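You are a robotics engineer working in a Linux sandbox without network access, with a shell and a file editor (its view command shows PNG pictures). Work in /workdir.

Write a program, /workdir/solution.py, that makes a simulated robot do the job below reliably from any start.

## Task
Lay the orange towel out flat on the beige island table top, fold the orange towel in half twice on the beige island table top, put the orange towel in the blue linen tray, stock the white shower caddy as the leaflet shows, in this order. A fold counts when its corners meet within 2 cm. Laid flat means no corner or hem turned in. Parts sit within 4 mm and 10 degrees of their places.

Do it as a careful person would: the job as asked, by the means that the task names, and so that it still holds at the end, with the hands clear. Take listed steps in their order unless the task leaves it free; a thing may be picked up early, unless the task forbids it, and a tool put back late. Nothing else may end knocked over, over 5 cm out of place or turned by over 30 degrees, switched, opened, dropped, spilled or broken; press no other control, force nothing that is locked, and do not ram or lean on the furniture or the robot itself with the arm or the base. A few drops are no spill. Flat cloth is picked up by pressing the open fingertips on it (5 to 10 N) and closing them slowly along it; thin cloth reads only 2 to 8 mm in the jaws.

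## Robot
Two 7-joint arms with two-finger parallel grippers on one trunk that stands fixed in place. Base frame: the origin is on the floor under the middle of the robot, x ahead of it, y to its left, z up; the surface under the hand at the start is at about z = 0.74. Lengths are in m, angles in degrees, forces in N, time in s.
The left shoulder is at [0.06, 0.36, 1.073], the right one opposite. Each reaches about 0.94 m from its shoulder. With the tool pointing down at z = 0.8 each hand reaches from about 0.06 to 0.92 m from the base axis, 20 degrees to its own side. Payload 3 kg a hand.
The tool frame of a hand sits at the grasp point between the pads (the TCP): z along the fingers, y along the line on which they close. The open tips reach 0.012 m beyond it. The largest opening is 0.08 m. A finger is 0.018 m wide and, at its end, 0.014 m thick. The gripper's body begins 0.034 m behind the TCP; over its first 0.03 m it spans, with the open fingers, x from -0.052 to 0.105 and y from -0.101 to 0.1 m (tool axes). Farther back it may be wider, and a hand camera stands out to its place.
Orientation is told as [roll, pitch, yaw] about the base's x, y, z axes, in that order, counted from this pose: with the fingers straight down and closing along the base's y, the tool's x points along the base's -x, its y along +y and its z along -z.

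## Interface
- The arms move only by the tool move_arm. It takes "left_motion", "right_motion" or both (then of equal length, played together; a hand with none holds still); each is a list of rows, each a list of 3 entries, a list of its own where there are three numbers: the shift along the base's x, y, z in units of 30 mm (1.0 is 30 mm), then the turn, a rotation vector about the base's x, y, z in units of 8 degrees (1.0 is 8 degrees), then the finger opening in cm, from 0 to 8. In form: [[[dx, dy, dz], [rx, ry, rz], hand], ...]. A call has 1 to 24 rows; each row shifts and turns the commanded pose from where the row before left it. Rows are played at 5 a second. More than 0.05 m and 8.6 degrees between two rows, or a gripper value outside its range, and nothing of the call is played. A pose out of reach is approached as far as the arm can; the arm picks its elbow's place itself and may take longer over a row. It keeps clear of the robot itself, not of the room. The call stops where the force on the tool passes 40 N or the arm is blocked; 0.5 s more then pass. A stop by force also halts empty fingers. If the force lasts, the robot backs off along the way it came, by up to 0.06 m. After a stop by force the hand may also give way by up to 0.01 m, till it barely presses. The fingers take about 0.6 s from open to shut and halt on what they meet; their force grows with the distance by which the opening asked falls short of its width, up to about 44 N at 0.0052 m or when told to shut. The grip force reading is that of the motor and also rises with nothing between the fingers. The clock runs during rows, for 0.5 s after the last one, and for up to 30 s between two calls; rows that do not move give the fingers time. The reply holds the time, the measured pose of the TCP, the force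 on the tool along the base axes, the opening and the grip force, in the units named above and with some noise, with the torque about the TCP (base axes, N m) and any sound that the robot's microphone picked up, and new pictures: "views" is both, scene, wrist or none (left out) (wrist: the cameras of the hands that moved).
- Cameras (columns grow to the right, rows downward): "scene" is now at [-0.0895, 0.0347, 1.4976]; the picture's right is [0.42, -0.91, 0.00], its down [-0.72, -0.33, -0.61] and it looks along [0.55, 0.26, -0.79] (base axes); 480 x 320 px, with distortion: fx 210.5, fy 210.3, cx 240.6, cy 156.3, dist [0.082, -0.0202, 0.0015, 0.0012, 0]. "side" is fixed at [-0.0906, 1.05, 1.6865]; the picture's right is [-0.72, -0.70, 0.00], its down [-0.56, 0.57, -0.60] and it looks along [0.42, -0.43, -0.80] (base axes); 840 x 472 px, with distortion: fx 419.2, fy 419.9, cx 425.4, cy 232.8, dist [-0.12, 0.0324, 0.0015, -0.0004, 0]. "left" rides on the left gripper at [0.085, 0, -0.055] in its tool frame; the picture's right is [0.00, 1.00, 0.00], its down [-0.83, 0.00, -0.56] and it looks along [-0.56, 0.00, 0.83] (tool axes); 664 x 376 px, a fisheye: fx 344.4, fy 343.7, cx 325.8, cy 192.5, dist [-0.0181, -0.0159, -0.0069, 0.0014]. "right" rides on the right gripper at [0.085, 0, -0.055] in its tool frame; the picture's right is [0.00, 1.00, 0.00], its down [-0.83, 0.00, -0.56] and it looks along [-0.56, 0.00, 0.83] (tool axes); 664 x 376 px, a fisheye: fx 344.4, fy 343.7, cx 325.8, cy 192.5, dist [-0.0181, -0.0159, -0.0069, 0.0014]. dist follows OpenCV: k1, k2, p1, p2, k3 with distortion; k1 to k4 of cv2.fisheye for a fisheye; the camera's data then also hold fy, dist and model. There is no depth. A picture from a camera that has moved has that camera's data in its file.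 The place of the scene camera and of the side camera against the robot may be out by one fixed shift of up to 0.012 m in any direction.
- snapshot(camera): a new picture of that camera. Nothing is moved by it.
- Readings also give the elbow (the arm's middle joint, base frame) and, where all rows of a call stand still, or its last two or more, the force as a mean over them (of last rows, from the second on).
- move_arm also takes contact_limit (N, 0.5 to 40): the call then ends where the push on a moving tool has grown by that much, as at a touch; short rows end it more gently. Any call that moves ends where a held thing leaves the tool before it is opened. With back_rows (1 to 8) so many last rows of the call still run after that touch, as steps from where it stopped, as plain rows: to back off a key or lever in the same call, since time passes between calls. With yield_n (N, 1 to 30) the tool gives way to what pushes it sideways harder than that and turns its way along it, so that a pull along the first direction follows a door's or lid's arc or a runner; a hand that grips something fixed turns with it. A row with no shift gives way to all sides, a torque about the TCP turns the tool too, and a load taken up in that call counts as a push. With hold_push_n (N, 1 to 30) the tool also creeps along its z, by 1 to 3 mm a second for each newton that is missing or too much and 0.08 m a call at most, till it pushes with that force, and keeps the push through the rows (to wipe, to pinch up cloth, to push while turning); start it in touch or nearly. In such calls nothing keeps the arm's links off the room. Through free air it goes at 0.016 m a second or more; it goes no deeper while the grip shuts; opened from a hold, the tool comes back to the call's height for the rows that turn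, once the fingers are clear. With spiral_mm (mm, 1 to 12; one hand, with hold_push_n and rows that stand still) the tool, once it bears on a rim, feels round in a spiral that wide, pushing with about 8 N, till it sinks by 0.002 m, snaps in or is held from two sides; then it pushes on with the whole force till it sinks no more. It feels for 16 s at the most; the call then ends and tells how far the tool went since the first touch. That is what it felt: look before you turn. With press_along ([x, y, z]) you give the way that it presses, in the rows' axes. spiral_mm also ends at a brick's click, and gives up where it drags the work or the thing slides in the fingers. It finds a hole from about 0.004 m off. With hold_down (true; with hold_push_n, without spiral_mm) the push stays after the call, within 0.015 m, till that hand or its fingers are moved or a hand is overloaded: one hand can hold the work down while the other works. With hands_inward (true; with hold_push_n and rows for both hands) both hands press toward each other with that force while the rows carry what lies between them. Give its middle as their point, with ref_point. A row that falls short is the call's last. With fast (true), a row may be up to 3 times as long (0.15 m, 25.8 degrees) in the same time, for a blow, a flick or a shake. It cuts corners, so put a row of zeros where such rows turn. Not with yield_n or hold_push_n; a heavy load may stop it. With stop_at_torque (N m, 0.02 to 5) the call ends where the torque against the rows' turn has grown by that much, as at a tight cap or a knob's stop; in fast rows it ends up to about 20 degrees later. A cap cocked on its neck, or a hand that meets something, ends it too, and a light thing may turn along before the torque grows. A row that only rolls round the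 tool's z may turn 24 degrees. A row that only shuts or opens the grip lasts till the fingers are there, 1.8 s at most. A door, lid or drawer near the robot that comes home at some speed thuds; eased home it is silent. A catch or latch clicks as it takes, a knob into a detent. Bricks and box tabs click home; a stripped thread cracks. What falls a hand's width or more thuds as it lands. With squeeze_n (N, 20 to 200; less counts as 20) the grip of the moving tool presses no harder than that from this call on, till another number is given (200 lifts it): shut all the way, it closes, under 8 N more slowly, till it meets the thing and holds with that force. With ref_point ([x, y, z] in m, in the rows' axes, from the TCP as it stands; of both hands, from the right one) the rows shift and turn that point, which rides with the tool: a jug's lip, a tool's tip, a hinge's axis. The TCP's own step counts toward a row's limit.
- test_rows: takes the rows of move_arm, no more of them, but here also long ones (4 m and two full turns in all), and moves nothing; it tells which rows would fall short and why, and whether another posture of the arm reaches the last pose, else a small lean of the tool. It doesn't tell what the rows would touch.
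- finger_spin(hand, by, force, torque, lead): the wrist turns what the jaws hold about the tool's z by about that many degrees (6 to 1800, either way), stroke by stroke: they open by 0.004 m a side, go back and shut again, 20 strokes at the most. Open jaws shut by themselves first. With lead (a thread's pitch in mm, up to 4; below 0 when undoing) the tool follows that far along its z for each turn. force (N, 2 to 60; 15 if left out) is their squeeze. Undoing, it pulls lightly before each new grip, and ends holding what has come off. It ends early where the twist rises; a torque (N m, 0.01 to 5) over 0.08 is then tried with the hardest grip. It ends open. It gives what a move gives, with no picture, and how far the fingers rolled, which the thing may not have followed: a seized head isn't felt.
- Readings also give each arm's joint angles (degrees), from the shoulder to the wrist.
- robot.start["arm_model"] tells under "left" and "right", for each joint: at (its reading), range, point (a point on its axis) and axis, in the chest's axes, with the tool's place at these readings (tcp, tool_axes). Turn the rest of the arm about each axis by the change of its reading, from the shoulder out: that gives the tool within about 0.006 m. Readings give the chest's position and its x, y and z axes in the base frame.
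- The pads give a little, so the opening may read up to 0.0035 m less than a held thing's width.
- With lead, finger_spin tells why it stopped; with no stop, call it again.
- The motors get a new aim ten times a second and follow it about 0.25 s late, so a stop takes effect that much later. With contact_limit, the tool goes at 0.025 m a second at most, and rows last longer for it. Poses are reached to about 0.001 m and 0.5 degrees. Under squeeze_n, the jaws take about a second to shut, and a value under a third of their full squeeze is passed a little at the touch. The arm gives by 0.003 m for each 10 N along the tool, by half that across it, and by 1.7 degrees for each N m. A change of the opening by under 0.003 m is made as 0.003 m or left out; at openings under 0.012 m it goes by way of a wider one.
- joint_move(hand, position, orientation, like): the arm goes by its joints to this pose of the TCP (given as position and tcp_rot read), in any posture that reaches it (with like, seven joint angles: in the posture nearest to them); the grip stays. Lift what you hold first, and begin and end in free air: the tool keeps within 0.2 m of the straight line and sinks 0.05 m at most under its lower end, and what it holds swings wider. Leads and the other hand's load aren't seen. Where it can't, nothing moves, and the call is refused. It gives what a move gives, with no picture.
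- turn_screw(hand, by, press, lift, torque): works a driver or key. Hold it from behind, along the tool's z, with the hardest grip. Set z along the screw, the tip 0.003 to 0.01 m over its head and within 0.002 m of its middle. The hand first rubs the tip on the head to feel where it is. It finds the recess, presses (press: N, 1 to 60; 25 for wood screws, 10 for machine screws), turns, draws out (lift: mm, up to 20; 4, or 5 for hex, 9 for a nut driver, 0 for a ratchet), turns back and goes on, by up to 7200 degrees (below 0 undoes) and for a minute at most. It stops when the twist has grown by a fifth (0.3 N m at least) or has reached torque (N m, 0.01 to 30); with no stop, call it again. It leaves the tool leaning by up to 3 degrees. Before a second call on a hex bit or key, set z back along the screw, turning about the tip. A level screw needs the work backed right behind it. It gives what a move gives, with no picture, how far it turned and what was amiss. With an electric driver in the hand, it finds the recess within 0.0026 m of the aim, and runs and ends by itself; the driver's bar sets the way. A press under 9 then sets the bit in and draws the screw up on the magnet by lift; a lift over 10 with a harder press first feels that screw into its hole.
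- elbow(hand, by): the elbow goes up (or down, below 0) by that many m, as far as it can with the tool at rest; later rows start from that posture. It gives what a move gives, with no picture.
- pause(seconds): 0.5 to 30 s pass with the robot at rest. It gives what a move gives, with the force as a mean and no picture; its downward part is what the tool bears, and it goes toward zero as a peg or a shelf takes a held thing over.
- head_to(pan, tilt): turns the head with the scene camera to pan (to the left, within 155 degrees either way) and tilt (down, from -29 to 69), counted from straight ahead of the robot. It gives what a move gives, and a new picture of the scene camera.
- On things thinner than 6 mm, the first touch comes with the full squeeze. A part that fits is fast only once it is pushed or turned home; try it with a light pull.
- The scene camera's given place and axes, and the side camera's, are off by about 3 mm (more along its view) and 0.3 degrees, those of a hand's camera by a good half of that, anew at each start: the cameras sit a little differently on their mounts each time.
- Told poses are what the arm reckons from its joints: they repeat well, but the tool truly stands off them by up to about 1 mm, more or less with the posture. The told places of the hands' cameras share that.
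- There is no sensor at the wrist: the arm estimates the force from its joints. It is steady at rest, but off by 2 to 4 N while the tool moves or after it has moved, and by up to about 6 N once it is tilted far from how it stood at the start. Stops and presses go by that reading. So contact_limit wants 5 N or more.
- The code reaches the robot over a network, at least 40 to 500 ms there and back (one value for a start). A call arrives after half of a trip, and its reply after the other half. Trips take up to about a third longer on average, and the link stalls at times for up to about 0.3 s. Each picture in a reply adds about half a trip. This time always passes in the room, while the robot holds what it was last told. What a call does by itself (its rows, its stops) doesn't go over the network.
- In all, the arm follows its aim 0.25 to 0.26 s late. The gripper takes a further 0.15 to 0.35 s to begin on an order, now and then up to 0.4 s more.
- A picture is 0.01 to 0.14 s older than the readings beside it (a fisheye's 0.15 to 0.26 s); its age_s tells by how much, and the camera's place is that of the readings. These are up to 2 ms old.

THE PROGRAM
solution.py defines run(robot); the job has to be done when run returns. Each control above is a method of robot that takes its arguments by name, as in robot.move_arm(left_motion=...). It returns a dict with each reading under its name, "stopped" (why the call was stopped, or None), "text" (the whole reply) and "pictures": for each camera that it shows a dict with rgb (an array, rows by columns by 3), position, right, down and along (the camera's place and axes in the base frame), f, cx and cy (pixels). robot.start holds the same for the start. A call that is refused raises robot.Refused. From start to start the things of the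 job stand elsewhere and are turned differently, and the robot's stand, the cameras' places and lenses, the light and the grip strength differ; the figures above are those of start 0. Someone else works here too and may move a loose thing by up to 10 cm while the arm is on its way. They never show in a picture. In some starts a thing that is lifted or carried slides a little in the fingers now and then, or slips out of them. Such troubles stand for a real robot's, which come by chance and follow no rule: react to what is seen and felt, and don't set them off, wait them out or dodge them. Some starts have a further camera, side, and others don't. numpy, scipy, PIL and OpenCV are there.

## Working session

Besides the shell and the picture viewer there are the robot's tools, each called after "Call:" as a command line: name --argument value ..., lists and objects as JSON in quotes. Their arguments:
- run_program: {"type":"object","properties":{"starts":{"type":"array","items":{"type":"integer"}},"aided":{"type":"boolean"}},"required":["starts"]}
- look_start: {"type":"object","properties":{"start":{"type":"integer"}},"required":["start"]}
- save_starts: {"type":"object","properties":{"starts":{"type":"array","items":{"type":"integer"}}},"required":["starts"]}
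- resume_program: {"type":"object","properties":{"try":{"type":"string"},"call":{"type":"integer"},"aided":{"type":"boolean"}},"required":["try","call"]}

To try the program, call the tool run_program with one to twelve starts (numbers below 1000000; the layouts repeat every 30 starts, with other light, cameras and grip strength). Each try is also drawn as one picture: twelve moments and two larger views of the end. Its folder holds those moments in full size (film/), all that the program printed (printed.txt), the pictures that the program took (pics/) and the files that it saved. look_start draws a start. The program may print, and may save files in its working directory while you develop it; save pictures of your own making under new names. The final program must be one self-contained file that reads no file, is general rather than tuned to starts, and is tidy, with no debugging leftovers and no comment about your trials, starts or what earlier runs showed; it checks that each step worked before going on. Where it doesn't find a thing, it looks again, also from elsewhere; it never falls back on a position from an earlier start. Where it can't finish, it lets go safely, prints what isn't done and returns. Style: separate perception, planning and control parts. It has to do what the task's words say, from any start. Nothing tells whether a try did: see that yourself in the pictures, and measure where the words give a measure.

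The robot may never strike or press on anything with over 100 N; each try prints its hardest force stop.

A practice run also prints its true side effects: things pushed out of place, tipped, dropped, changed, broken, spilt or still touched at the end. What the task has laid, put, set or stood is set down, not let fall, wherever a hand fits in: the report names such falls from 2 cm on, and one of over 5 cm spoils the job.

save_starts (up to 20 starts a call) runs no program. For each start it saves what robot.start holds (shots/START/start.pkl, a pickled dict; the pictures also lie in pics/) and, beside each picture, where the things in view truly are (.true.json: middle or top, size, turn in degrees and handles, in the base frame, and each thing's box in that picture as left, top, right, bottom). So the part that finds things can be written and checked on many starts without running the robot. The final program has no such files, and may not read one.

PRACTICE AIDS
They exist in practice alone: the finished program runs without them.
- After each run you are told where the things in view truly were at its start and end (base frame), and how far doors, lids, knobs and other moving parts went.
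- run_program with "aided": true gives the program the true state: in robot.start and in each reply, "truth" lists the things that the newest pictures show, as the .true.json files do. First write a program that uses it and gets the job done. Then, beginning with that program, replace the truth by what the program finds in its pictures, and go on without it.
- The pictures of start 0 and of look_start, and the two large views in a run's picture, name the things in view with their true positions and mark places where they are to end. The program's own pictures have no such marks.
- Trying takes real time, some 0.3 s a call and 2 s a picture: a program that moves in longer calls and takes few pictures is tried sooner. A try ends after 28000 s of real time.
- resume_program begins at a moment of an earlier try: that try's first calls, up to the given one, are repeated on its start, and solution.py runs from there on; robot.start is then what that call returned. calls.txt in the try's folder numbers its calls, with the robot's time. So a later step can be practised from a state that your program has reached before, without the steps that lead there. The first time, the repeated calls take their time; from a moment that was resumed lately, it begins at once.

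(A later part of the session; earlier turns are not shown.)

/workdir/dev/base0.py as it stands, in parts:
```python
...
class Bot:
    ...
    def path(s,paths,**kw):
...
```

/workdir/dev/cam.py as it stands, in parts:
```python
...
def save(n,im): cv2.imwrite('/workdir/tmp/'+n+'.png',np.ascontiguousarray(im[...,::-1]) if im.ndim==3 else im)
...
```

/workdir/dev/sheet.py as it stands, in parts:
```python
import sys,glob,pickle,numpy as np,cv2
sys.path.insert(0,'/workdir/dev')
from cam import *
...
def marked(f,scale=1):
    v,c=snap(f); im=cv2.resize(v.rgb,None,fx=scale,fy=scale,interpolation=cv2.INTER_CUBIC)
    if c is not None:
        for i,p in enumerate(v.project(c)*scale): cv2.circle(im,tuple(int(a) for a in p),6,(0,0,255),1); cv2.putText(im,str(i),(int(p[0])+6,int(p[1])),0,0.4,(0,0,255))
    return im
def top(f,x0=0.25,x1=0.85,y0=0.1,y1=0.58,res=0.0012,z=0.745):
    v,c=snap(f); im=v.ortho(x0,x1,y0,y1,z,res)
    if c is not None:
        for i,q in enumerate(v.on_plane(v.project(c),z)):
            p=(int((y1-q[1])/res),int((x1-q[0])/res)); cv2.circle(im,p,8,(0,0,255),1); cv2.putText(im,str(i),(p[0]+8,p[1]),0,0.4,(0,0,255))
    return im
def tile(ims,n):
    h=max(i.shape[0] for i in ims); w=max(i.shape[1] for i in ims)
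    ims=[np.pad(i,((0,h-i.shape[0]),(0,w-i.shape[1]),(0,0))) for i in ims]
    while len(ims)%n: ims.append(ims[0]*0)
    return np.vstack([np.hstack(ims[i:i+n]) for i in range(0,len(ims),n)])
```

Call:
run_program --starts '[0,4,6,9,10,12,15,16,18,21,22,27]' --aided true

```text
start 0: the program ran to its end; ended at 79 s after 30 calls; force stops 0; side effects: none; picture: runs/009_start0/film.png
truly, at the start (base frame, m): orange towel middle [0.525, 0.354, 0.763], its own corners [[0.516, 0.32, 0.742], [0.643, 0.255, 0.752], [0.636, 0.3, 0.773], [0.398, 0.368, 0.743]], 24% lying open; beige island table top top [0.674, 0.485, 0.74], turned -90.0 degrees; blue linen tray top [0.49, 0.015, 0.744], turned -90.0 degrees; green shampoo bottle middle [0.498, 0.566, 0.797], turned -45.0 degrees; blue shower gel bottle middle [0.416, 0.884, 0.757], turned -179.0 degrees; orange lotion bottle middle [0.384, 0.648, 0.797], turned -7.0 degrees; purple deodorant bottle middle [0.331, 0.735, 0.787], turned 111.0 degrees; pink soap bar middle [0.354, 0.837, 0.769], turned -70.0 degrees; yellow nail brush middle [0.326, 0.61, 0.773], turned -104.0 degrees; blue linen tray middle [0.49, 0.015, 0.757], turned -90.0 degrees; shower stock board middle [0.475, 0.685, 0.745], turned -90.0 degrees; white shower caddy middle [0.561, 0.7, 0.767], turned -90.0 degrees
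truly, at the end (base frame, m): orange towel middle [0.5, 0.29, 0.745], its own corners [[0.283, 0.438, 0.745], [0.277, 0.156, 0.744], [0.723, 0.141, 0.743], [0.7, 0.438, 0.743]], 89% lying open; beige island table top top [0.674, 0.485, 0.74], turned -90.0 degrees; blue linen tray top [0.49, 0.015, 0.744], turned -90.0 degrees; green shampoo bottle middle [0.498, 0.566, 0.797], turned -45.0 degrees; blue shower gel bottle middle [0.416, 0.884, 0.757], turned -179.0 degrees; orange lotion bottle middle [0.384, 0.648, 0.797], turned -7.0 degrees; purple deodorant bottle middle [0.331, 0.735, 0.787], turned 111.0 degrees; pink soap bar middle [0.354, 0.837, 0.769], turned -70.0 degrees; yellow nail brush middle [0.326, 0.61, 0.773], turned -104.0 degrees; blue linen tray middle [0.49, 0.015, 0.757], turned -90.0 degrees

start 4: the program crashed; ended at 27 s after 9 calls; force stops 0; side effects: sc towel is still touched; picture: runs/009_start4/film.png
truly, at the start (base frame, m): orange towel middle [0.525, 0.404, 0.763], its own corners [[0.516, 0.37, 0.742], [0.643, 0.305, 0.752], [0.636, 0.35, 0.773], [0.398, 0.418, 0.743]], 24% lying open; beige island table top top [0.674, 0.535, 0.74], turned -90.0 degrees; blue linen tray top [0.49, 0.065, 0.744], turned -90.0 degrees; green shampoo bottle middle [0.462, 0.766, 0.797], turned 119.0 degrees; blue shower gel bottle middle [0.435, 0.852, 0.797], turned -100.0 degrees; orange lotion bottle middle [0.336, 0.657, 0.797], turned -77.0 degrees; purple deodorant bottle middle [0.5, 0.616, 0.787], turned 29.0 degrees; pink soap bar middle [0.44, 0.675, 0.773], turned -173.0 degrees; yellow nail brush middle [0.35, 0.744, 0.773], turned -84.0 degrees; blue linen tray middle [0.49, 0.065, 0.757], turned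 -90.0 degrees; shower stock board middle [0.475, 0.735, 0.745], turned -90.0 degrees
truly, at the end (base frame, m): orange towel middle [0.441, 0.404, 0.858], its own corners [[0.429, 0.444, 0.829], [0.452, 0.482, 1.101], [0.472, 0.464, 0.745], [0.423, 0.266, 0.744]], 19% lying open; beige island table top top [0.674, 0.535, 0.74], turned -90.0 degrees; blue linen tray top [0.49, 0.065, 0.744], turned -90.0 degrees; green shampoo bottle middle [0.462, 0.766, 0.797], turned 119.0 degrees; blue shower gel bottle middle [0.435, 0.852, 0.797], turned -100.0 degrees; orange lotion bottle middle [0.336, 0.657, 0.797], turned -77.0 degrees; purple deodorant bottle middle [0.5, 0.616, 0.787], turned 29.0 degrees; pink soap bar middle [0.44, 0.675, 0.773], turned -173.0 degrees; yellow nail brush middle [0.35, 0.744, 0.773], turned -84.0 degrees; blue linen tray middle [0.49, 0.065, 0.757], turned -90.0 degrees; shower stock board middle [0.475, 0.735, 0.745], turned -90.0 degrees
missed

start 6: the program ran to its end; ended at 68 s after 30 calls; force stops 0; side effects: none; picture: runs/009_start6/film.png
truly, at the start (base frame, m): orange towel middle [0.525, 0.354, 0.763], its own corners [[0.516, 0.32, 0.742], [0.643, 0.255, 0.752], [0.636, 0.3, 0.773], [0.398, 0.368, 0.743]], 24% lying open; beige island table top top [0.674, 0.485, 0.74], turned -90.0 degrees; blue linen tray top [0.49, 0.015, 0.744], turned -90.0 degrees; green shampoo bottle middle [0.443, 0.562, 0.797], turned -111.0 degrees; blue shower gel bottle middle [0.462, 0.744, 0.797], turned 25.0 degrees; orange lotion bottle middle [0.477, 0.682, 0.797], turned -159.0 degrees; purple deodorant bottle middle [0.385, 0.606, 0.787], turned 9.0 degrees; pink soap bar middle [0.336, 0.734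, 0.773], turned 149.0 degrees; yellow nail brush middle [0.449, 0.622, 0.773], turned 12.0 degrees; blue linen tray middle [0.49, 0.015, 0.757], turned -90.0 degrees; shower stock board middle [0.475, 0.685, 0.745], turned -90.0 degrees; white shower caddy middle [0.561, 0.7, 0.767], turned -90.0 degrees
truly, at the end (base frame, m): orange towel middle [0.456, 0.272, 0.75], its own corners [[0.292, 0.48, 0.751], [0.394, 0.239, 0.743], [0.61, 0.277, 0.766], [0.618, 0.307, 0.743]], 57% lying open; beige island table top top [0.674, 0.485, 0.74], turned -90.0 degrees; blue linen tray top [0.49, 0.015, 0.744], turned -90.0 degrees; green shampoo bottle middle [0.443, 0.562, 0.797], turned -111.0 degrees; blue shower gel bottle middle [0.462, 0.744, 0.797], turned 25.0 degrees; orange lotion bottle middle [0.477, 0.682, 0.797], turned -159.0 degrees; purple deodorant bottle middle [0.385, 0.606, 0.787], turned 9.0 degrees; pink soap bar middle [0.336, 0.734, 0.773], turned 149.0 degrees; yellow nail brush middle [0.449, 0.622, 0.773], turned 12.0 degrees; blue linen tray middle [0.49, 0.015, 0.757], turned -90.0 degrees

start 9: the program ran to its end; ended at 79 s after 30 calls; force stops 0; side effects: none; picture: runs/009_start9/film.png
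truly, at the start (base frame, m): orange towel middle [0.525, 0.354, 0.763], its own corners [[0.516, 0.32, 0.742], [0.643, 0.255, 0.752], [0.636, 0.3, 0.773], [0.398, 0.368, 0.743]], 24% lying open; beige island table top top [0.674, 0.485, 0.74], turned -90.0 degrees; blue linen tray top [0.49, 0.015, 0.744], turned -90.0 degrees; green shampoo bottle middle [0.402, 0.56, 0.797], turned -127.0 degrees; blue shower gel bottle middle [0.458, 0.748, 0.797], turned -146.0 degrees; orange lotion bottle middle [0.524, 0.557, 0.797], turned 98.0 degrees; purple deodorant bottle middle [0.43, 0.685, 0.787], turned 18.0 degrees; pink soap bar middle [0.367, 0.8, 0.773], turned -93.0 degrees; yellow nail brush middle [0.379, 0.633, 0.773], turned -162.0 degrees; blue linen tray middle [0.49, 0.015, 0.757], turned -90.0 degrees; shower stock board middle [0.475, 0.685, 0.745], turned -90.0 degrees; white shower caddy middle [0.561, 0.7, 0.767], turned -90.0 degrees
truly, at the end (base frame, m): orange towel middle [0.516, 0.281, 0.744], its own corners [[0.279, 0.427, 0.747], [0.288, 0.155, 0.757], [0.748, 0.125, 0.743], [0.751, 0.423, 0.743]], 96% lying open; beige island table top top [0.674, 0.485, 0.74], turned -90.0 degrees; blue linen tray top [0.49, 0.015, 0.744], turned -90.0 degrees; green shampoo bottle middle [0.402, 0.56, 0.797], turned -127.0 degrees; blue shower gel bottle middle [0.458, 0.748, 0.797], turned -146.0 degrees; orange lotion bottle middle [0.524, 0.557, 0.797], turned 98.0 degrees; purple deodorant bottle middle [0.43, 0.685, 0.787], turned 18.0 degrees; pink soap bar middle [0.367, 0.8, 0.773], turned -93.0 degrees; yellow nail brush middle [0.379, 0.633, 0.773], turned -162.0 degrees; blue linen tray middle [0.49, 0.015, 0.757], turned -90.0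 degrees

start 10: the program ran to its end; ended at 79 s after 30 calls; force stops 0; side effects: none; picture: runs/009_start10/film.png
truly, at the start (base frame, m): orange towel middle [0.625, 0.305, 0.763], its own corners [[0.616, 0.27, 0.742], [0.743, 0.206, 0.752], [0.735, 0.25, 0.773], [0.498, 0.318, 0.743]], 24% lying open; beige island table top top [0.774, 0.435, 0.74], turned -90.0 degrees; blue linen tray top [0.59, -0.035, 0.744], turned -90.0 degrees; green shampoo bottle middle [0.628, 0.509, 0.797], turned 13.0 degrees; blue shower gel bottle middle [0.527, 0.764, 0.797], turned 76.0 degrees; orange lotion bottle middle [0.475, 0.615, 0.797], turned 151.0 degrees; purple deodorant bottle middle [0.535, 0.553, 0.787], turned 34.0 degrees; pink soap bar middle [0.451, 0.717, 0.773], turned -15.0 degrees; yellow nail brush middle [0.427, 0.548, 0.773], turned -139.0 degrees; blue linen tray middle [0.59, -0.035, 0.757], turned -90.0 degrees
truly, at the end (base frame, m): orange towel middle [0.549, 0.2, 0.749], its own corners [[0.663, 0.167, 0.743], [0.786, 0.253, 0.748], [0.425, 0.393, 0.743], [0.49, 0.128, 0.743]], 59% lying open; beige island table top top [0.774, 0.435, 0.74], turned -90.0 degrees; blue linen tray top [0.59, -0.035, 0.744], turned -90.0 degrees; green shampoo bottle middle [0.628, 0.509, 0.797], turned 13.0 degrees; blue shower gel bottle middle [0.527, 0.764, 0.797], turned 76.0 degrees; orange lotion bottle middle [0.475, 0.615, 0.797], turned 151.0 degrees; purple deodorant bottle middle [0.535, 0.553, 0.787], turned 34.0 degrees; pink soap bar middle [0.451, 0.717, 0.773], turned -15.0 degrees; yellow nail brush middle [0.427, 0.548, 0.773], turned -139.0 degrees; blue linen tray middle [0.59, -0.035, 0.757], turned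 -90.0 degrees

start 12: the program ran to its end; ended at 65 s after 30 calls; force stops 0; side effects: none; picture: runs/009_start12/film.png
truly, at the start (base frame, m): orange towel middle [0.525, 0.354, 0.763], its own corners [[0.516, 0.32, 0.742], [0.643, 0.255, 0.752], [0.636, 0.3, 0.773], [0.398, 0.368, 0.743]], 24% lying open; beige island table top top [0.674, 0.485, 0.74], turned -90.0 degrees; blue linen tray top [0.49, 0.015, 0.744], turned -90.0 degrees; green shampoo bottle middle [0.463, 0.575, 0.797], turned 26.0 degrees; blue shower gel bottle middle [0.407, 0.805, 0.797], turned 135.0 degrees; orange lotion bottle middle [0.409, 0.719, 0.797], turned 89.0 degrees; purple deodorant bottle middle [0.47, 0.665, 0.787], turned -30.0 degrees; pink soap bar middle [0.288, 0.803, 0.751], turned 86.0 degrees; yellow nail brush middle [0.352, 0.594, 0.773], turned -143.0 degrees; blue linen tray middle [0.49, 0.015, 0.757], turned -90.0 degrees; shower stock board middle [0.475, 0.685, 0.745], turned -90.0 degrees; white shower caddy middle [0.561, 0.7, 0.767], turned -90.0 degrees
truly, at the end (base frame, m): orange towel middle [0.493, 0.298, 0.748], its own corners [[0.286, 0.424, 0.756], [0.267, 0.208, 0.749], [0.639, 0.175, 0.743], [0.666, 0.448, 0.743]], 75% lying open; beige island table top top [0.674, 0.485, 0.74], turned -90.0 degrees; blue linen tray top [0.49, 0.015, 0.744], turned -90.0 degrees; green shampoo bottle middle [0.463, 0.575, 0.797], turned 26.0 degrees; blue shower gel bottle middle [0.407, 0.805, 0.797], turned 135.0 degrees; orange lotion bottle middle [0.409, 0.719, 0.797], turned 89.0 degrees; purple deodorant bottle middle [0.47, 0.665, 0.787], turned -30.0 degrees; pink soap bar middle [0.288, 0.803, 0.751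], turned 86.0 degrees; yellow nail brush middle [0.352, 0.594, 0.773], turned -143.0 degrees; blue linen tray middle [0.49, 0.015, 0.757], turned -90.0 degrees

start 15: the program ran to its end; ended at 70 s after 30 calls; force stops 0; side effects: none; picture: runs/009_start15/film.png
truly, at the start (base frame, m): orange towel middle [0.525, 0.355, 0.763], its own corners [[0.516, 0.32, 0.742], [0.643, 0.256, 0.752], [0.635, 0.3, 0.773], [0.398, 0.368, 0.743]], 24% lying open; beige island table top top [0.674, 0.485, 0.74], turned -90.0 degrees; blue linen tray top [0.49, 0.015, 0.744], turned -90.0 degrees; green shampoo bottle middle [0.431, 0.609, 0.797], turned -112.0 degrees; blue shower gel bottle middle [0.441, 0.811, 0.797], turned 52.0 degrees; orange lotion bottle middle [0.445, 0.72, 0.797], turned -118.0 degrees; purple deodorant bottle middle [0.537, 0.564, 0.787], turned 123.0 degrees; pink soap bar middle [0.334, 0.787, 0.773], turned 175.0 degrees; yellow nail brush middle [0.365, 0.673, 0.773], turned -90.0 degrees; blue linen tray middle [0.49, 0.015, 0.757], turned -90.0 degrees; shower stock board middle [0.475, 0.685, 0.745], turned -90.0 degrees
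truly, at the end (base frame, m): orange towel middle [0.486, 0.291, 0.747], its own corners [[0.286, 0.438, 0.765], [0.282, 0.169, 0.752], [0.669, 0.134, 0.743], [0.688, 0.431, 0.743]], 77% lying open; beige island table top top [0.674, 0.485, 0.74], turned -90.0 degrees; blue linen tray top [0.49, 0.015, 0.744], turned -90.0 degrees; green shampoo bottle middle [0.431, 0.609, 0.797], turned -112.0 degrees; blue shower gel bottle middle [0.441, 0.811, 0.797], turned 52.0 degrees; orange lotion bottle middle [0.445, 0.72, 0.797], turned -118.0 degrees; purple deodorant bottle middle [0.537, 0.564, 0.787], turned 123.0 degrees; pink soap bar middle [0.334, 0.787, 0.773], turned 175.0 degrees; yellow nail brush middle [0.365, 0.673, 0.773], turned -90.0 degrees; blue linen tray middle [0.49, 0.015, 0.757], turned -90.0 degrees

start 16: the program ran to its end; ended at 70 s after 30 calls; force stops 0; side effects: none; picture: runs/009_start16/film.png
truly, at the start (base frame, m): orange towel middle [0.525, 0.355, 0.763], its own corners [[0.516, 0.32, 0.742], [0.643, 0.256, 0.752], [0.635, 0.3, 0.773], [0.398, 0.368, 0.743]], 24% lying open; beige island table top top [0.674, 0.485, 0.74], turned -90.0 degrees; blue linen tray top [0.49, 0.015, 0.744], turned -90.0 degrees; green shampoo bottle middle [0.432, 0.558, 0.797], turned 152.0 degrees; blue shower gel bottle middle [0.465, 0.805, 0.797], turned -69.0 degrees; orange lotion bottle middle [0.46, 0.71, 0.797], turned -121.0 degrees; purple deodorant bottle middle [0.507, 0.565, 0.787], turned -83.0 degrees; pink soap bar middle [0.346, 0.766, 0.773], turned 95.0 degrees; yellow nail brush middle [0.381, 0.655, 0.773], turned 15.0 degrees; blue linen tray middle [0.49, 0.015, 0.757], turned -90.0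 degrees; shower stock board middle [0.475, 0.685, 0.745], turned -90.0 degrees
truly, at the end (base frame, m): orange towel middle [0.515, 0.294, 0.745], its own corners [[0.286, 0.438, 0.755], [0.292, 0.162, 0.753], [0.76, 0.158, 0.743], [0.699, 0.447, 0.743]], 89% lying open; beige island table top top [0.674, 0.485, 0.74], turned -90.0 degrees; blue linen tray top [0.49, 0.015, 0.744], turned -90.0 degrees; green shampoo bottle middle [0.432, 0.558, 0.797], turned 152.0 degrees; blue shower gel bottle middle [0.465, 0.805, 0.797], turned -69.0 degrees; orange lotion bottle middle [0.46, 0.71, 0.797], turned -121.0 degrees; purple deodorant bottle middle [0.507, 0.565, 0.787], turned -83.0 degrees; pink soap bar middle [0.346, 0.766, 0.773], turned 95.0 degrees; yellow nail brush middle [0.381, 0.655, 0.773], turned 15.0 degrees; blue linen tray middle [0.49, 0.015, 0.757], turned -90.0 degrees

start 18: the program ran to its end; ended at 65 s after 30 calls; force stops 0; side effects: none; picture: runs/009_start18/film.png
truly, at the start (base frame, m): orange towel middle [0.575, 0.304, 0.763], its own corners [[0.566, 0.27, 0.742], [0.693, 0.205, 0.752], [0.686, 0.25, 0.773], [0.448, 0.318, 0.743]], 24% lying open; beige island table top top [0.724, 0.435, 0.74], turned -90.0 degrees; blue linen tray top [0.54, -0.035, 0.744], turned -90.0 degrees; green shampoo bottle middle [0.493, 0.507, 0.797], turned -105.0 degrees; blue shower gel bottle middle [0.421, 0.631, 0.797], turned -79.0 degrees; orange lotion bottle middle [0.484, 0.601, 0.797], turned 26.0 degrees; purple deodorant bottle middle [0.38, 0.556, 0.787], turned 13.0 degrees; pink soap bar middle [0.377, 0.696, 0.773], turned -47.0 degrees; yellow nail brush middle [0.398, 0.805, 0.75],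 turned 46.0 degrees; blue linen tray middle [0.54, -0.035, 0.757], turned -90.0 degrees; shower stock board middle [0.525, 0.635, 0.745], turned -90.0 degrees; white shower caddy middle [0.611, 0.65, 0.767], turned -90.0 degrees
truly, at the end (base frame, m): orange towel middle [0.537, 0.242, 0.747], its own corners [[0.319, 0.371, 0.743], [0.38, 0.09, 0.745], [0.754, 0.101, 0.743], [0.736, 0.393, 0.743]], 83% lying open; beige island table top top [0.724, 0.435, 0.74], turned -90.0 degrees; blue linen tray top [0.54, -0.035, 0.744], turned -90.0 degrees; green shampoo bottle middle [0.493, 0.507, 0.797], turned -105.0 degrees; blue shower gel bottle middle [0.421, 0.631, 0.797], turned -79.0 degrees; orange lotion bottle middle [0.484, 0.601, 0.797], turned 26.0 degrees; purple deodorant bottle middle [0.38, 0.556, 0.787], turned 13.0 degrees; pink soap bar middle [0.377, 0.696, 0.773], turned -47.0 degrees; yellow nail brush middle [0.398, 0.805, 0.75], turned 46.0 degrees; blue linen tray middle [0.54, -0.035, 0.757], turned -90.0 degrees

start 21: the program ran to its end; ended at 70 s after 30 calls; force stops 0; side effects: none; picture: runs/009_start21/film.png
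truly, at the start (base frame, m): orange towel middle [0.575, 0.254, 0.763], its own corners [[0.566, 0.22, 0.742], [0.693, 0.155, 0.752], [0.686, 0.2, 0.773], [0.448, 0.268, 0.743]], 24% lying open; beige island table top top [0.724, 0.385, 0.74], turned -90.0 degrees; blue linen tray top [0.54, -0.085, 0.744], turned -90.0 degrees; green shampoo bottle middle [0.503, 0.531, 0.797], turned -172.0 degrees; blue shower gel bottle middle [0.477, 0.648, 0.797], turned 158.0 degrees; orange lotion bottle middle [0.495, 0.588, 0.797], turned -90.0 degrees; purple deodorant bottle middle [0.431, 0.592, 0.787], turned -25.0 degrees; pink soap bar middle [0.425, 0.511, 0.773], turned 10.0 degrees; yellow nail brush middle [0.485, 0.734, 0.769], turned 55.0 degrees; blue linen tray middle [0.54, -0.085, 0.757], turned -90.0 degrees; shower stock board middle [0.525, 0.585, 0.745], turned -90.0 degrees; white shower caddy middle [0.611, 0.6, 0.767], turned -90.0 degrees
truly, at the end (base frame, m): orange towel middle [0.562, 0.202, 0.745], its own corners [[0.343, 0.334, 0.768], [0.339, 0.061, 0.753], [0.807, 0.075, 0.743], [0.755, 0.369, 0.743]], 91% lying open; beige island table top top [0.724, 0.385, 0.74], turned -90.0 degrees; blue linen tray top [0.54, -0.085, 0.744], turned -90.0 degrees; green shampoo bottle middle [0.503, 0.531, 0.797], turned -172.0 degrees; blue shower gel bottle middle [0.477, 0.648, 0.797], turned 158.0 degrees; orange lotion bottle middle [0.495, 0.588, 0.797], turned -90.0 degrees; purple deodorant bottle middle [0.431, 0.592, 0.787], turned -25.0 degrees; pink soap bar middle [0.425, 0.511, 0.773], turned 10.0 degrees; yellow nail brush middle [0.485, 0.734, 0.769], turned 55.0 degrees; blue linen tray middle [0.54, -0.085, 0.757], turned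 -90.0 degrees

start 22: the program ran to its end; ended at 73 s after 30 calls; force stops 0; side effects: none; picture: runs/009_start22/film.png
truly, at the start (base frame, m): orange towel middle [0.675, 0.004, 0.763], its own corners [[0.666, -0.03, 0.742], [0.793, -0.095, 0.752], [0.786, -0.05, 0.773], [0.548, 0.018, 0.743]], 24% lying open; beige island table top top [0.824, 0.135, 0.74], turned -90.0 degrees; blue linen tray top [0.64, -0.335, 0.744], turned -90.0 degrees; green shampoo bottle middle [0.639, 0.207, 0.797], turned -10.0 degrees; blue shower gel bottle middle [0.543, 0.457, 0.797], turned -114.0 degrees; orange lotion bottle middle [0.568, 0.338, 0.797], turned -61.0 degrees; purple deodorant bottle middle [0.621, 0.361, 0.787], turned 174.0 degrees; pink soap bar middle [0.463, 0.47, 0.77], turned 148.0 degrees; yellow nail brush middle [0.504, 0.281, 0.773], turned -173.0 degrees; shower stock board middle [0.625, 0.335, 0.745], turned -90.0 degrees; blue linen tray middle [0.64, -0.335, 0.757], turned -90.0 degrees; white shower caddy middle [0.711, 0.35, 0.767], turned -90.0 degrees
truly, at the end (base frame, m): orange towel middle [0.633, -0.058, 0.747], its own corners [[0.437, 0.087, 0.764], [0.429, -0.182, 0.75], [0.85, -0.209, 0.743], [0.845, 0.084, 0.743]], 80% lying open; beige island table top top [0.824, 0.135, 0.74], turned -90.0 degrees; blue linen tray top [0.64, -0.335, 0.744], turned -90.0 degrees; green shampoo bottle middle [0.639, 0.207, 0.797], turned -10.0 degrees; blue shower gel bottle middle [0.543, 0.457, 0.797], turned -114.0 degrees; orange lotion bottle middle [0.568, 0.338, 0.797], turned -61.0 degrees; purple deodorant bottle middle [0.621, 0.361, 0.787], turned 174.0 degrees; pink soap bar middle [0.463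, 0.47, 0.77], turned 148.0 degrees; yellow nail brush middle [0.504, 0.281, 0.773], turned -173.0 degrees; blue linen tray middle [0.64, -0.335, 0.757], turned -90.0 degrees

start 27: the program crashed; ended at 43 s after 18 calls; force stops 0; side effects: sc towel is still touched; picture: runs/009_start27/film.png
truly, at the start (base frame, m): orange towel middle [0.675, 0.005, 0.763], its own corners [[0.666, -0.03, 0.742], [0.793, -0.094, 0.752], [0.786, -0.05, 0.773], [0.548, 0.018, 0.743]], 24% lying open; beige island table top top [0.824, 0.135, 0.74], turned -90.0 degrees; blue linen tray top [0.64, -0.335, 0.744], turned -90.0 degrees; green shampoo bottle middle [0.62, 0.229, 0.797], turned -59.0 degrees; blue shower gel bottle middle [0.565, 0.411, 0.797], turned -61.0 degrees; orange lotion bottle middle [0.596, 0.311, 0.797], turned 179.0 degrees; purple deodorant bottle middle [0.504, 0.21, 0.787], turned 96.0 degrees; pink soap bar middle [0.622, 0.488, 0.769], turned 65.0 degrees; yellow nail brush middle [0.437, 0.312, 0.75], turned 53.0 degrees; shower stock board middle [0.625, 0.335, 0.745], turned -90.0 degrees; white shower caddy middle [0.711, 0.35, 0.767], turned -90.0 degrees; blue linen tray middle [0.64, -0.335, 0.757], turned -90.0 degrees
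truly, at the end (base frame, m): orange towel middle [0.78, -0.082, 0.762], its own corners [[0.61, -0.137, 0.748], [0.762, -0.343, 0.791], [0.733, 0.03, 0.743], [0.803, 0.141, 0.767]], 42% lying open; beige island table top top [0.824, 0.135, 0.74], turned -90.0 degrees; blue linen tray top [0.64, -0.335, 0.744], turned -90.0 degrees; green shampoo bottle middle [0.62, 0.229, 0.797], turned -59.0 degrees; blue shower gel bottle middle [0.565, 0.411, 0.797], turned -61.0 degrees; orange lotion bottle middle [0.596, 0.311, 0.797], turned 179.0 degrees; purple deodorant bottle middle [0.504, 0.21, 0.787], turned 96.0 degrees; pink soap bar middle [0.622, 0.488, 0.769], turned 65.0 degrees; yellow nail brush middle [0.437, 0.312, 0.75], turned 53.0 degrees; blue linen tray middle [0.64, -0.335, 0.757], turned -90.0 degrees; caddy leaflet middle [1.073, 0.115, 0.873], turned -94.0 degrees; shower stock board middle [0.625, 0.335, 0.745], turned -90.0 degrees
missed
```

```bash
cd /workdir; for d in runs/009*; do echo $d; grep -E "VAR|dist|short|stopp|laidT|  taut|flaps|end" $d/log.txt | cut -c1-150; done; head -1 runs/009_start0/log.txt
```

```text
runs/009_start0
VAR 3 neutral
short right 0.005 [0.4006 0.0384 1.0251] [37.2, -1.0, 12.2, 126.7, 0.2, 54.6, -40.9]
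stopped stopped in row 1 (right hand): the force on the tool changed by as much as was asked; the commanded pose now lies on the row's line, as far al
short left 0.047 [0.4004 0.5053 1.187 ] [1.8, -36.7, -19.1, 134.1, -11.1, 81.4, -102.2]
short right 0.033 [0.3996 0.0226 1.0247] [36.6, -3.0, 11.8, 129.2, 0.3, 54.1, -41.8]
   taut [[0.447, 0.237, 0.895], [0.411, -0.001, 1.021], [0.365, 0.342, 1.03], [0.394, 0.536, 1.14]] 0.2 1.187
   taut [[0.406, 0.239, 0.89], [0.411, -0.001, 1.021], [0.363, 0.341, 1.031], [0.394, 0.536, 1.14]] 0.19 1.187
dist 0.4892555547070645
   flaps [[0.466, 0.225, 0.748], [0.612, 0.007, 0.795], [0.599, 0.301, 0.749], [0.633, 0.48, 0.743]] 0.4 0.801
stopped stopped in row 1 (right hand): the force on the tool changed by as much as was asked; the commanded pose now lies on the row's line, as far al
short left 0.036 [0.4798 0.4188 1.3002] [23.9, -24.4, -23.7, 107.4, -9.5, 95.2, -88.9]
short right 0.036 [0.4793 0.1813 1.3   ] [41.3, 23.3, 16.3, 56.3, -6.7, 90.3, -34.9]
   taut2 [[0.481, 0.432, 1.285], [0.491, 0.159, 1.293], [0.534, 0.157, 0.88], [0.45, 0.431, 0.87]] 0.1 1.303
   taut2 [[0.481, 0.432, 1.285], [0.491, 0.159, 1.293], [0.506, 0.154, 0.88], [0.432, 0.424, 0.871]] 0.09 1.302
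dist 0.2315006105255311
   laidT [[0.283, 0.438, 0.745], [0.277, 0.156, 0.744], [0.723, 0.141, 0.743], [0.7, 0.438, 0.743]] 0.89 0.772
[end] t=78 real=381 left: p=[0.5594, 0.3001, 1.1908] r=[-0.3, 21.3, -0.1] F=[-0.3, 0.7, 0.8] o=0.0799 g=0.0 j=[18.0, 4.2, -12.8, 93.2, 3.1, 104.0, 5.2
runs/009_start10
VAR 1 r140
short right 0.007 [ 0.4999 -0.0115  1.023 ] [31.3, 5.0, 7.3, 119.7, -1.0, 55.2, -50.5]
stopped stopped in row 1 (left hand): the force on the tool changed by as much as was asked; the commanded pose now lies on the row's line, as far alo
short left 0.057 [0.5005 0.4448 1.184 ] [-21.7, -20.5, 9.3, 123.3, 3.2, 77.1, 76.5]
short right 0.041 [ 0.4995 -0.0197  1.0245] [30.8, 4.0, 7.0, 120.8, -0.7, 54.9, -51.5]
   taut [[0.486, 0.309, 0.958], [0.489, 0.469, 1.178], [0.49, 0.181, 0.846], [0.525, -0.06, 0.934]] 0.13 1.185
   taut [[0.488, 0.309, 0.957], [0.489, 0.469, 1.178], [0.495, 0.181, 0.847], [0.525, -0.06, 0.934]] 0.13 1.185
dist 0.47112269342802715
   flaps [[0.664, 0.286, 0.743], [0.767, 0.403, 0.744], [0.516, 0.141, 0.743], [0.643, -0.102, 0.747]] 0.51 0.8
stopped stopped in row 2 (left hand): the force on the tool changed by as much as was asked; the commanded pose now lies on the row's line, as far alo
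short left 0.017 [0.5798 0.388  1.2995] [-34.6, -5.7, 29.3, 90.5, 2.8, 94.2, -50.1]
short right 0.018 [0.5801 0.1129 1.3008] [28.9, 24.4, 20.3, 56.5, -8.9, 85.6, -94.4]
   taut2 [[0.555, 0.183, 0.986], [0.625, 0.255, 0.884], [0.557, 0.399, 1.282], [0.589, 0.121, 1.202]] 0.13 1.3
   taut2 [[0.544, 0.169, 0.984], [0.63, 0.255, 0.884], [0.557, 0.399, 1.282], [0.591, 0.121, 1.202]] 0.13 1.3
dist 0.2691032351681819
   laidT [[0.663, 0.167, 0.743], [0.786, 0.253, 0.748], [0.425, 0.393, 0.743], [0.49, 0.128, 0.743]] 0.59 0.782
[end] t=78 real=361 left: p=[0.6606, 0.2506, 1.1902] r=[-0.1, 22.2, 0.1] F=[-0.2, 0.3, 0.2] o=0.0798 g=0.0 j=[-17.0, 35.6, 44.7, 56.2, -16.2, 117.1, 2
runs/009_start12
VAR 3 r140
short right 0.005 [0.3998 0.039  1.0251] [37.8, -1.0, 11.8, 126.8, 0.2, 54.4, -40.7]
stopped stopped in row 1 (right hand): the force on the tool changed by as much as was asked; the commanded pose now lies on the row's line, as far al
short left 0.045 [0.4002 0.5066 1.1875] [-5.5, -35.4, -13.8, 134.2, -7.8, 80.7, -105.3]
short right 0.033 [0.3998 0.0225 1.0244] [37.1, -3.1, 11.2, 129.4, 0.8, 53.7, -42.3]
   taut [[0.393, 0.235, 0.89], [0.411, -0.001, 1.017], [0.367, 0.389, 1.001], [0.365, 0.516, 1.171]] 0.2 1.2
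   taut [[0.417, 0.235, 0.89], [0.411, -0.001, 1.017], [0.36, 0.388, 1.002], [0.365, 0.516, 1.17]] 0.21 1.2
dist 0.49083713647306426
   flaps [[0.456, 0.212, 0.747], [0.61, 0.006, 0.792], [0.578, 0.373, 0.743], [0.639, 0.469, 0.767]] 0.44 0.802
stopped stopped in row 1 (right hand): the force on the tool changed by as much as was asked; the commanded pose now lies on the row's line, as far al
short left 0.047 [0.4808 0.4084 1.3003] [15.9, -23.0, -16.9, 107.4, -6.4, 94.9, -45.3]
short right 0.046 [0.4797 0.1912 1.2998] [36.6, 24.7, 24.9, 55.9, -11.3, 88.8, -82.5]
   taut2 [[0.469, 0.423, 1.311], [0.506, 0.184, 1.293], [0.46, 0.164, 0.901], [0.477, 0.425, 0.872]] 0.11 1.311
   taut2 [[0.469, 0.423, 1.311], [0.506, 0.184, 1.293], [0.463, 0.155, 0.9], [0.5, 0.431, 0.867]] 0.1 1.311
dist 0.21120336093163933
   laidT [[0.286, 0.424, 0.756], [0.267, 0.208, 0.749], [0.639, 0.175, 0.743], [0.666, 0.448, 0.743]] 0.75 0.773
[end] t=65 real=337 left: p=[0.5602, 0.3004, 1.1897] r=[-0.3, 21.9, -0.1] F=[-0.3, 0.5, -0.6] o=0.0796 g=0.0 j=[17.3, 4.6, -12.2, 92.8, 3.1, 104.5, 5.
runs/009_start15
VAR 3 neutral
short right 0.005 [0.3997 0.0385 1.025 ] [43.4, -1.0, 6.2, 126.8, 0.0, 54.5, -40.5]
stopped stopped in row 1 (right hand): the force on the tool changed by as much as was asked; the commanded pose now lies on the row's line, as far al
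short left 0.049 [0.3999 0.503  1.1861] [0.0, -36.5, -17.5, 134.5, -10.3, 81.1, -102.6]
short right 0.033 [0.4    0.0228 1.0237] [42.7, -2.9, 5.7, 129.3, 0.2, 53.8, -41.8]
   taut [[0.4, 0.243, 0.877], [0.399, 0.003, 1.026], [0.362, 0.329, 1.038], [0.384, 0.548, 1.173]] 0.19 1.197
   taut [[0.406, 0.243, 0.877], [0.399, 0.003, 1.026], [0.362, 0.329, 1.037], [0.383, 0.548, 1.173]] 0.2 1.197
dist 0.4869179519409428
   flaps [[0.466, 0.231, 0.752], [0.599, 0.01, 0.802], [0.593, 0.305, 0.749], [0.676, 0.531, 0.743]] 0.41 0.804
stopped stopped in row 1 (right hand): the force on the tool changed by as much as was asked; the commanded pose now lies on the row's line, as far al
short left 0.044 [0.48   0.4107 1.3   ] [21.9, -24.0, -21.5, 107.5, -8.5, 95.2, -88.6]
short right 0.044 [0.4792 0.1888 1.3009] [44.3, 23.0, 12.2, 56.7, -4.8, 88.3, -35.2]
   taut2 [[0.486, 0.43, 1.309], [0.479, 0.17, 1.296], [0.437, 0.141, 0.891], [0.449, 0.43, 0.873]] 0.12 1.309
   taut2 [[0.486, 0.43, 1.309], [0.479, 0.17, 1.295], [0.437, 0.15, 0.889], [0.455, 0.433, 0.872]] 0.1 1.309
dist 0.21590326721344144
   laidT [[0.286, 0.438, 0.765], [0.282, 0.169, 0.752], [0.669, 0.134, 0.743], [0.688, 0.431, 0.743]] 0.77 0.774
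[end] t=70 real=308 left: p=[0.5596, 0.299, 1.1894] r=[0.3, 21.8, 0.1] F=[-0.5, 0.4, -0.4] o=0.0797 g=0.0 j=[20.8, 4.6, -15.6, 92.9, 3.0, 104.4, 5.4]
runs/009_start16
VAR 3 vertical
short right 0.006 [0.3995 0.0383 1.0245] [36.2, -1.0, 13.4, 126.9, -0.2, 54.4, -40.5]
stopped stopped in row 2 (left hand): the force on the tool changed by as much as was asked; the commanded pose now lies on the row's line, as far alo
short left 0.042 [0.4006 0.5096 1.1878] [3.4, -36.8, -20.8, 133.7, -12.2, 81.6, -101.4]
short right 0.03 [0.3999 0.0194 1.0232] [35.4, -3.4, 12.7, 129.9, 0.5, 53.5, -42.4]
   taut [[0.386, 0.248, 0.88], [0.397, -0.006, 1.014], [0.355, 0.428, 0.986], [0.366, 0.519, 1.171]] 0.19 1.199
   taut [[0.386, 0.249, 0.881], [0.397, -0.006, 1.014], [0.367, 0.428, 0.985], [0.366, 0.519, 1.171]] 0.19 1.199
dist 0.4970973699410973
   flaps [[0.451, 0.232, 0.748], [0.596, 0.004, 0.79], [0.567, 0.432, 0.743], [0.656, 0.484, 0.744]] 0.5 0.8
stopped stopped in row 2 (left hand): the force on the tool changed by as much as was asked; the commanded pose now lies on the row's line, as far alo
short left 0.032 [0.4801 0.4231 1.2998] [26.3, -24.8, -25.8, 107.2, -10.5, 95.5, -88.4]
short right 0.032 [0.4793 0.1768 1.2999] [39.5, 24.1, 19.3, 55.0, -8.4, 92.4, -34.6]
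   taut2 [[0.478, 0.447, 1.302], [0.477, 0.159, 1.28], [0.486, 0.16, 0.86], [0.399, 0.397, 0.876]] 0.1 1.302
   taut2 [[0.478, 0.447, 1.302], [0.477, 0.159, 1.281], [0.503, 0.158, 0.859], [0.407, 0.399, 0.874]] 0.09 1.302
dist 0.240301319525495
   laidT [[0.286, 0.438, 0.755], [0.292, 0.162, 0.753], [0.76, 0.158, 0.743], [0.699, 0.447, 0.743]] 0.89 0.766
[end] t=70 real=330 left: p=[0.5604, 0.2997, 1.1888] r=[0.1, 21.7, 0.3] F=[-1.5, -0.2, -0.5] o=0.0801 g=0.0 j=[23.0, 4.6, -18.0, 93.1, 3.3, 104.2, 5.3
runs/009_start18
VAR 3 neutral
stopped stopped in row 2 (left hand): the force on the tool changed by as much as was asked; the commanded pose now lies on the row's line, as far alo
short left 0.041 [0.45   0.4613 1.188 ] [-15.8, -28.3, 1.0, 129.7, 0.6, 78.7, -105.2]
short right 0.028 [ 0.4499 -0.0324  1.024 ] [28.7, -3.5, 11.2, 130.0, 0.8, 53.3, -50.4]
   taut [[0.445, 0.179, 0.899], [0.463, -0.052, 1.014], [0.408, 0.274, 1.059], [0.455, 0.509, 1.17]] 0.22 1.2
   taut [[0.484, 0.177, 0.897], [0.463, -0.052, 1.014], [0.412, 0.274, 1.06], [0.455, 0.509, 1.17]] 0.21 1.2
dist 0.5002265852491584
   flaps [[0.532, 0.164, 0.747], [0.663, -0.041, 0.789], [0.607, 0.244, 0.743], [0.701, 0.474, 0.743]] 0.39 0.802
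stopped stopped in row 1 (right hand): the force on the tool changed by as much as was asked; the commanded pose now lies on the row's line, as far al
short left 0.041 [0.5302 0.3639 1.2999] [28.4, -15.5, -23.7, 100.2, -6.4, 93.9, -85.1]
short right 0.042 [0.5292 0.1366 1.3002] [35.1, 24.2, 17.7, 54.7, -7.5, 92.1, -40.3]
   taut2 [[0.531, 0.381, 1.286], [0.543, 0.117, 1.289], [0.594, 0.107, 0.887], [0.493, 0.36, 0.89]] 0.1 1.305
   taut2 [[0.531, 0.381, 1.286], [0.543, 0.117, 1.289], [0.588, 0.107, 0.887], [0.503, 0.368, 0.889]] 0.1 1.305
dist 0.22130239769962834
   laidT [[0.319, 0.371, 0.743], [0.38, 0.09, 0.745], [0.754, 0.101, 0.743], [0.736, 0.393, 0.743]] 0.83 0.775
[end] t=65 real=334 left: p=[0.6097, 0.2493, 1.1905] r=[0.1, 21.6, 0.2] F=[-0.7, -1.0, -0.3] o=0.08 g=0.1 j=[21.5, 16.3, -14.3, 77.3, 6.9, 108.3, 8.2]
runs/009_start21
VAR 3 vertical
stopped stopped in row 2 (left hand): the force on the tool changed by as much as was asked; the commanded pose now lies on the row's line, as far alo
short left 0.042 [0.4506 0.4094 1.1884] [-5.1, -30.2, -1.7, 131.2, -0.8, 78.9, -96.2]
short right 0.029 [ 0.4497 -0.0816  1.0235] [26.4, -8.6, 9.0, 135.8, 1.6, 52.5, -55.7]
   taut [[0.433, 0.148, 0.877], [0.446, -0.106, 1.015], [0.408, 0.331, 0.99], [0.419, 0.42, 1.161]] 0.19 1.199
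   taut [[0.433, 0.149, 0.878], [0.446, -0.106, 1.015], [0.423, 0.331, 0.989], [0.419, 0.42, 1.161]] 0.19 1.199
dist 0.4979515614418012
   flaps [[0.497, 0.117, 0.748], [0.646, -0.094, 0.791], [0.616, 0.335, 0.743], [0.751, 0.384, 0.763]] 0.51 0.801
stopped stopped in row 1 (right hand): the force on the tool changed by as much as was asked; the commanded pose now lies on the row's line, as far al
short left 0.039 [0.5301 0.3159 1.2995] [5.0, -13.4, 0.2, 99.7, 0.2, 93.9, -84.8]
short right 0.039 [0.5293 0.0837 1.2992] [31.2, 21.4, 17.7, 57.0, -6.3, 99.3, -43.6]
   taut2 [[0.534, 0.338, 1.312], [0.529, 0.065, 1.286], [0.574, 0.083, 0.843], [0.481, 0.341, 0.872]] 0.12 1.312
   taut2 [[0.534, 0.338, 1.312], [0.529, 0.065, 1.286], [0.56, 0.077, 0.842], [0.47, 0.329, 0.872]] 0.11 1.312
dist 0.22620157191543733
   laidT [[0.343, 0.334, 0.768], [0.339, 0.061, 0.753], [0.807, 0.075, 0.743], [0.755, 0.369, 0.743]] 0.91 0.768
[end] t=70 real=332 left: p=[0.6096, 0.1995, 1.189] r=[0.0, 22.0, -0.3] F=[0.3, -0.4, 0.7] o=0.0801 g=0.0 j=[4.0, 18.8, 12.9, 74.1, 2.2, 108.7, 17.1]
runs/009_start22
VAR 3 neutral
stopped stopped in row 2 (left hand): the force on the tool changed by as much as was asked; the commanded pose now lies on the row's line, as far alo
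short left 0.042 [0.5496 0.1593 1.1885] [1.7, -6.4, 19.4, 108.1, 2.3, 78.2, -69.6]
short right 0.03 [ 0.5491 -0.3304  1.024 ] [4.4, -6.5, -0.8, 133.5, -0.3, 53.1, -86.1]
   taut [[0.566, -0.112, 0.87], [0.541, -0.354, 1.022], [0.519, 0.082, 0.978], [0.555, 0.203, 1.157]] 0.19 1.193
   taut [[0.533, -0.113, 0.868], [0.541, -0.354, 1.022], [0.526, 0.084, 0.977], [0.555, 0.203, 1.157]] 0.18 1.193
dist 0.4965913181616586
short left 0.051 [ 0.7275 -0.0186  0.9568] [27.7, 67.1, 5.4, 27.1, -3.8, 94.7, 2.2]
   flaps [[0.606, -0.121, 0.743], [0.745, -0.345, 0.801], [0.726, 0.098, 0.743], [0.848, 0.151, 0.746]] 0.5 0.808
short left 0.006 [ 0.629  -0.0228  1.295 ] [5.0, 28.1, 46.7, 56.7, -22.8, 91.9, -46.8]
stopped stopped in row 1 (right hand): the force on the tool changed by as much as was asked; the commanded pose now lies on the row's line, as far al
short left 0.042 [0.629  0.0632 1.2999] [-1.1, 25.9, 45.1, 55.8, -18.7, 102.5, -54.1]
short right 0.04 [ 0.6309 -0.1655  1.3003] [12.3, 12.7, 8.0, 68.1, -1.6, 99.3, -70.7]
   taut2 [[0.641, 0.092, 1.299], [0.618, -0.186, 1.298], [0.709, -0.174, 0.889], [0.668, 0.077, 0.872]] 0.11 1.301
   taut2 [[0.641, 0.092, 1.299], [0.618, -0.186, 1.298], [0.699, -0.195, 0.889], [0.673, 0.075, 0.872]] 0.11 1.301
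dist 0.22270824209022289
short left 0.068 [ 0.6828 -0.0497  1.128 ] [26.2, 53.9, 19.8, 27.8, -11.9, 102.4, 36.4]
   laidT [[0.437, 0.087, 0.764], [0.429, -0.182, 0.75], [0.85, -0.209, 0.743], [0.845, 0.084, 0.743]] 0.8 0.772
[end] t=72 real=348 left: p=[0.6828, -0.0497, 1.128] r=[-1.7, 4.7, 0.1] F=[0.0, 1.1, 0.6] o=0.0799 g=0.0 j=[26.2, 53.9, 19.8, 27.8, -11.9, 102.4, 36.4
runs/009_start27
VAR 3 vertical
short right 0.006 [ 0.5482 -0.3107  1.0248] [10.5, -6.4, -4.6, 133.2, -0.8, 53.5, -83.8]
stopped stopped in row 2 (right hand): the force on the tool changed by as much as was asked; the commanded pose now lies on the row's line, as far al
short left 0.044 [0.5491 0.1572 1.188 ] [4.0, -6.4, 17.6, 108.3, 1.9, 77.7, -69.1]
short right 0.032 [ 0.5496 -0.3285  1.0245] [9.5, -6.4, -5.7, 133.3, -1.0, 53.3, -85.5]
   taut [[0.545, -0.118, 0.894], [0.562, -0.35, 1.016], [0.513, 0.04, 1.0], [0.515, 0.176, 1.172]] 0.22 1.2
   taut [[0.552, -0.117, 0.895], [0.562, -0.35, 1.016], [0.518, 0.04, 0.999], [0.515, 0.176, 1.172]] 0.22 1.2
dist 0.4924812094116232
short left 0.047 [ 0.7243 -0.0213  0.9578] [28.2, 66.3, 4.0, 28.3, -1.7, 94.5, 4.3]
   flaps [[0.61, -0.137, 0.748], [0.762, -0.343, 0.791], [0.733, 0.03, 0.743], [0.803, 0.141, 0.767]] 0.42 0.801
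short left 0.139 [ 0.6745 -0.0885  0.8833] [34.0, 54.4, 3.0, 61.8, -1.1, 67.5, 25.6]
runs/009_start4
VAR 1 neutral
runs/009_start6
VAR 3 vertical
stopped stopped in row 1 (left hand): the force on the tool changed by as much as was asked; the commanded pose now lies on the row's line, as far alo
short left 0.072 [0.3999 0.4816 1.1788] [-10.3, -36.3, -7.5, 136.7, -4.0, 79.7, -105.8]
short right 0.051 [0.3972 0.0408 1.0274] [43.1, -1.6, 6.7, 127.3, 0.9, 53.7, -41.2]
   taut [[0.377, 0.28, 0.834], [0.402, 0.053, 0.883], [0.353, 0.358, 1.0], [0.419, 0.533, 1.173]] 0.15 1.188
   taut [[0.401, 0.281, 0.833], [0.407, 0.054, 0.883], [0.368, 0.359, 0.998], [0.419, 0.533, 1.173]] 0.15 1.188
dist 0.44608356546868283
   flaps [[0.419, 0.271, 0.747], [0.485, 0.016, 0.754], [0.586, 0.329, 0.743], [0.696, 0.415, 0.747]] 0.49 0.805
   taut2 [[0.486, 0.479, 1.295], [0.461, 0.232, 1.181], [0.504, 0.291, 1.007], [0.495, 0.325, 0.891]] 0.12 1.302
   taut2 [[0.486, 0.479, 1.295], [0.46, 0.232, 1.181], [0.498, 0.29, 1.006], [0.496, 0.325, 0.891]] 0.11 1.302
dist 0.30360058139480295
   laidT [[0.292, 0.48, 0.751], [0.394, 0.239, 0.743], [0.61, 0.277, 0.766], [0.618, 0.307, 0.743]] 0.57 0.781
[end] t=68 real=314 left: p=[0.5598, 0.3003, 1.1895] r=[0.1, 21.9, 0.3] F=[-0.9, -0.8, 0.6] o=0.0799 g=0.0 j=[0.5, 4.5, 5.6, 92.9, 1.9, 104.4, 6.6]
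runs/009_start9
VAR 3 r140
short right 0.006 [0.3987 0.0386 1.0241] [38.5, -0.8, 11.1, 126.6, 0.1, 54.8, -40.8]
stopped stopped in row 2 (left hand): the force on the tool changed by as much as was asked; the commanded pose now lies on the row's line, as far alo
short left 0.038 [0.4001 0.5135 1.189 ] [0.0, -36.1, -18.7, 133.5, -10.7, 81.2, -104.1]
short right 0.027 [0.3994 0.0167 1.0239] [37.5, -3.7, 10.3, 130.3, 1.0, 53.5, -42.8]
   taut [[0.383, 0.243, 0.893], [0.393, -0.006, 1.033], [0.362, 0.425, 0.994], [0.371, 0.525, 1.171]] 0.19 1.201
   taut [[0.387, 0.243, 0.892], [0.393, -0.006, 1.033], [0.366, 0.426, 0.993], [0.371, 0.525, 1.171]] 0.19 1.201
dist 0.5035157495243099
   flaps [[0.455, 0.225, 0.747], [0.594, 0.006, 0.808], [0.58, 0.43, 0.743], [0.671, 0.469, 0.743]] 0.49 0.808
stopped stopped in row 1 (right hand): the force on the tool changed by as much as was asked; the commanded pose now lies on the row's line, as far al
short left 0.037 [0.4805 0.4182 1.2999] [22.8, -24.1, -22.9, 107.3, -9.2, 95.2, -43.9]
short right 0.037 [0.4792 0.1817 1.2996] [36.3, 24.1, 24.2, 56.2, -10.3, 90.6, -83.3]
   taut2 [[0.465, 0.432, 1.304], [0.49, 0.162, 1.309], [0.498, 0.122, 0.871], [0.456, 0.399, 0.826]] 0.1 1.309
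   taut2 [[0.465, 0.432, 1.304], [0.49, 0.162, 1.309], [0.48, 0.132, 0.87], [0.468, 0.4, 0.825]] 0.1 1.309
dist 0.2305037631835908
   laidT [[0.279, 0.427, 0.747], [0.288, 0.155, 0.757], [0.748, 0.125, 0.743], [0.751, 0.423, 0.743]] 0.96 0.759
[end] t=78 real=392 left: p=[0.5602, 0.3003, 1.1893] r=[0.1, 22.1, -0.1] F=[-0.4, -0.1, 0.7] o=0.0801 g=0.1 j=[27.1, 5.1, -22.4, 92.6, 3.6, 104.8, 4.5
```

```bash
cd /workdir; cat > dev/multi.py <<'E'
import sys,re; sys.path.insert(0,'/workdir/dev')
from sheet import *
pre=sys.argv[1]; tags=sys.argv[2].split(','); n=int(sys.argv[3]) if len(sys.argv)>3 else 4; W=int(sys.argv[4]) if len(sys.argv)>4 else 400
ims=[]
for d in sorted(glob.glob(f'/workdir/runs/{pre}*'),key=lambda d:int(d.split('start')[1])):
    m=re.search(r'off \[(.*)\]',open(d+'/log.txt').read()); o=[float(x) for x in m.group(1).replace(',',' ').split()] if m else [0,0]
    for tag in tags:
        for f in sorted(glob.glob(d+f'/snap*{tag}.pkl')):
            if f.endswith('T.pkl'): im=top(f,0.25+o[0],0.85+o[0],0.03+o[1],0.58+o[1],0.55/W)
            else:
                im=marked(f)
                if 'side' in f: im=im[0:340,250:700]
                elif 'scene' not in f: im=im[::-1,::-1]
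                im=cv2.resize(im,(W,int(W*im.shape[0]/im.shape[1])),interpolation=cv2.INTER_AREA)
            im=np.ascontiguousarray(im); cv2.putText(im,d.split('start')[1]+' '+f.split('_')[-1][:-4],(4,16),0,0.55,(255,0,0),2); ims.append(im)
save('a',tile(ims,n))
E
python dev/multi.py 009 laidT 5 330
```

```text
(no output)
```

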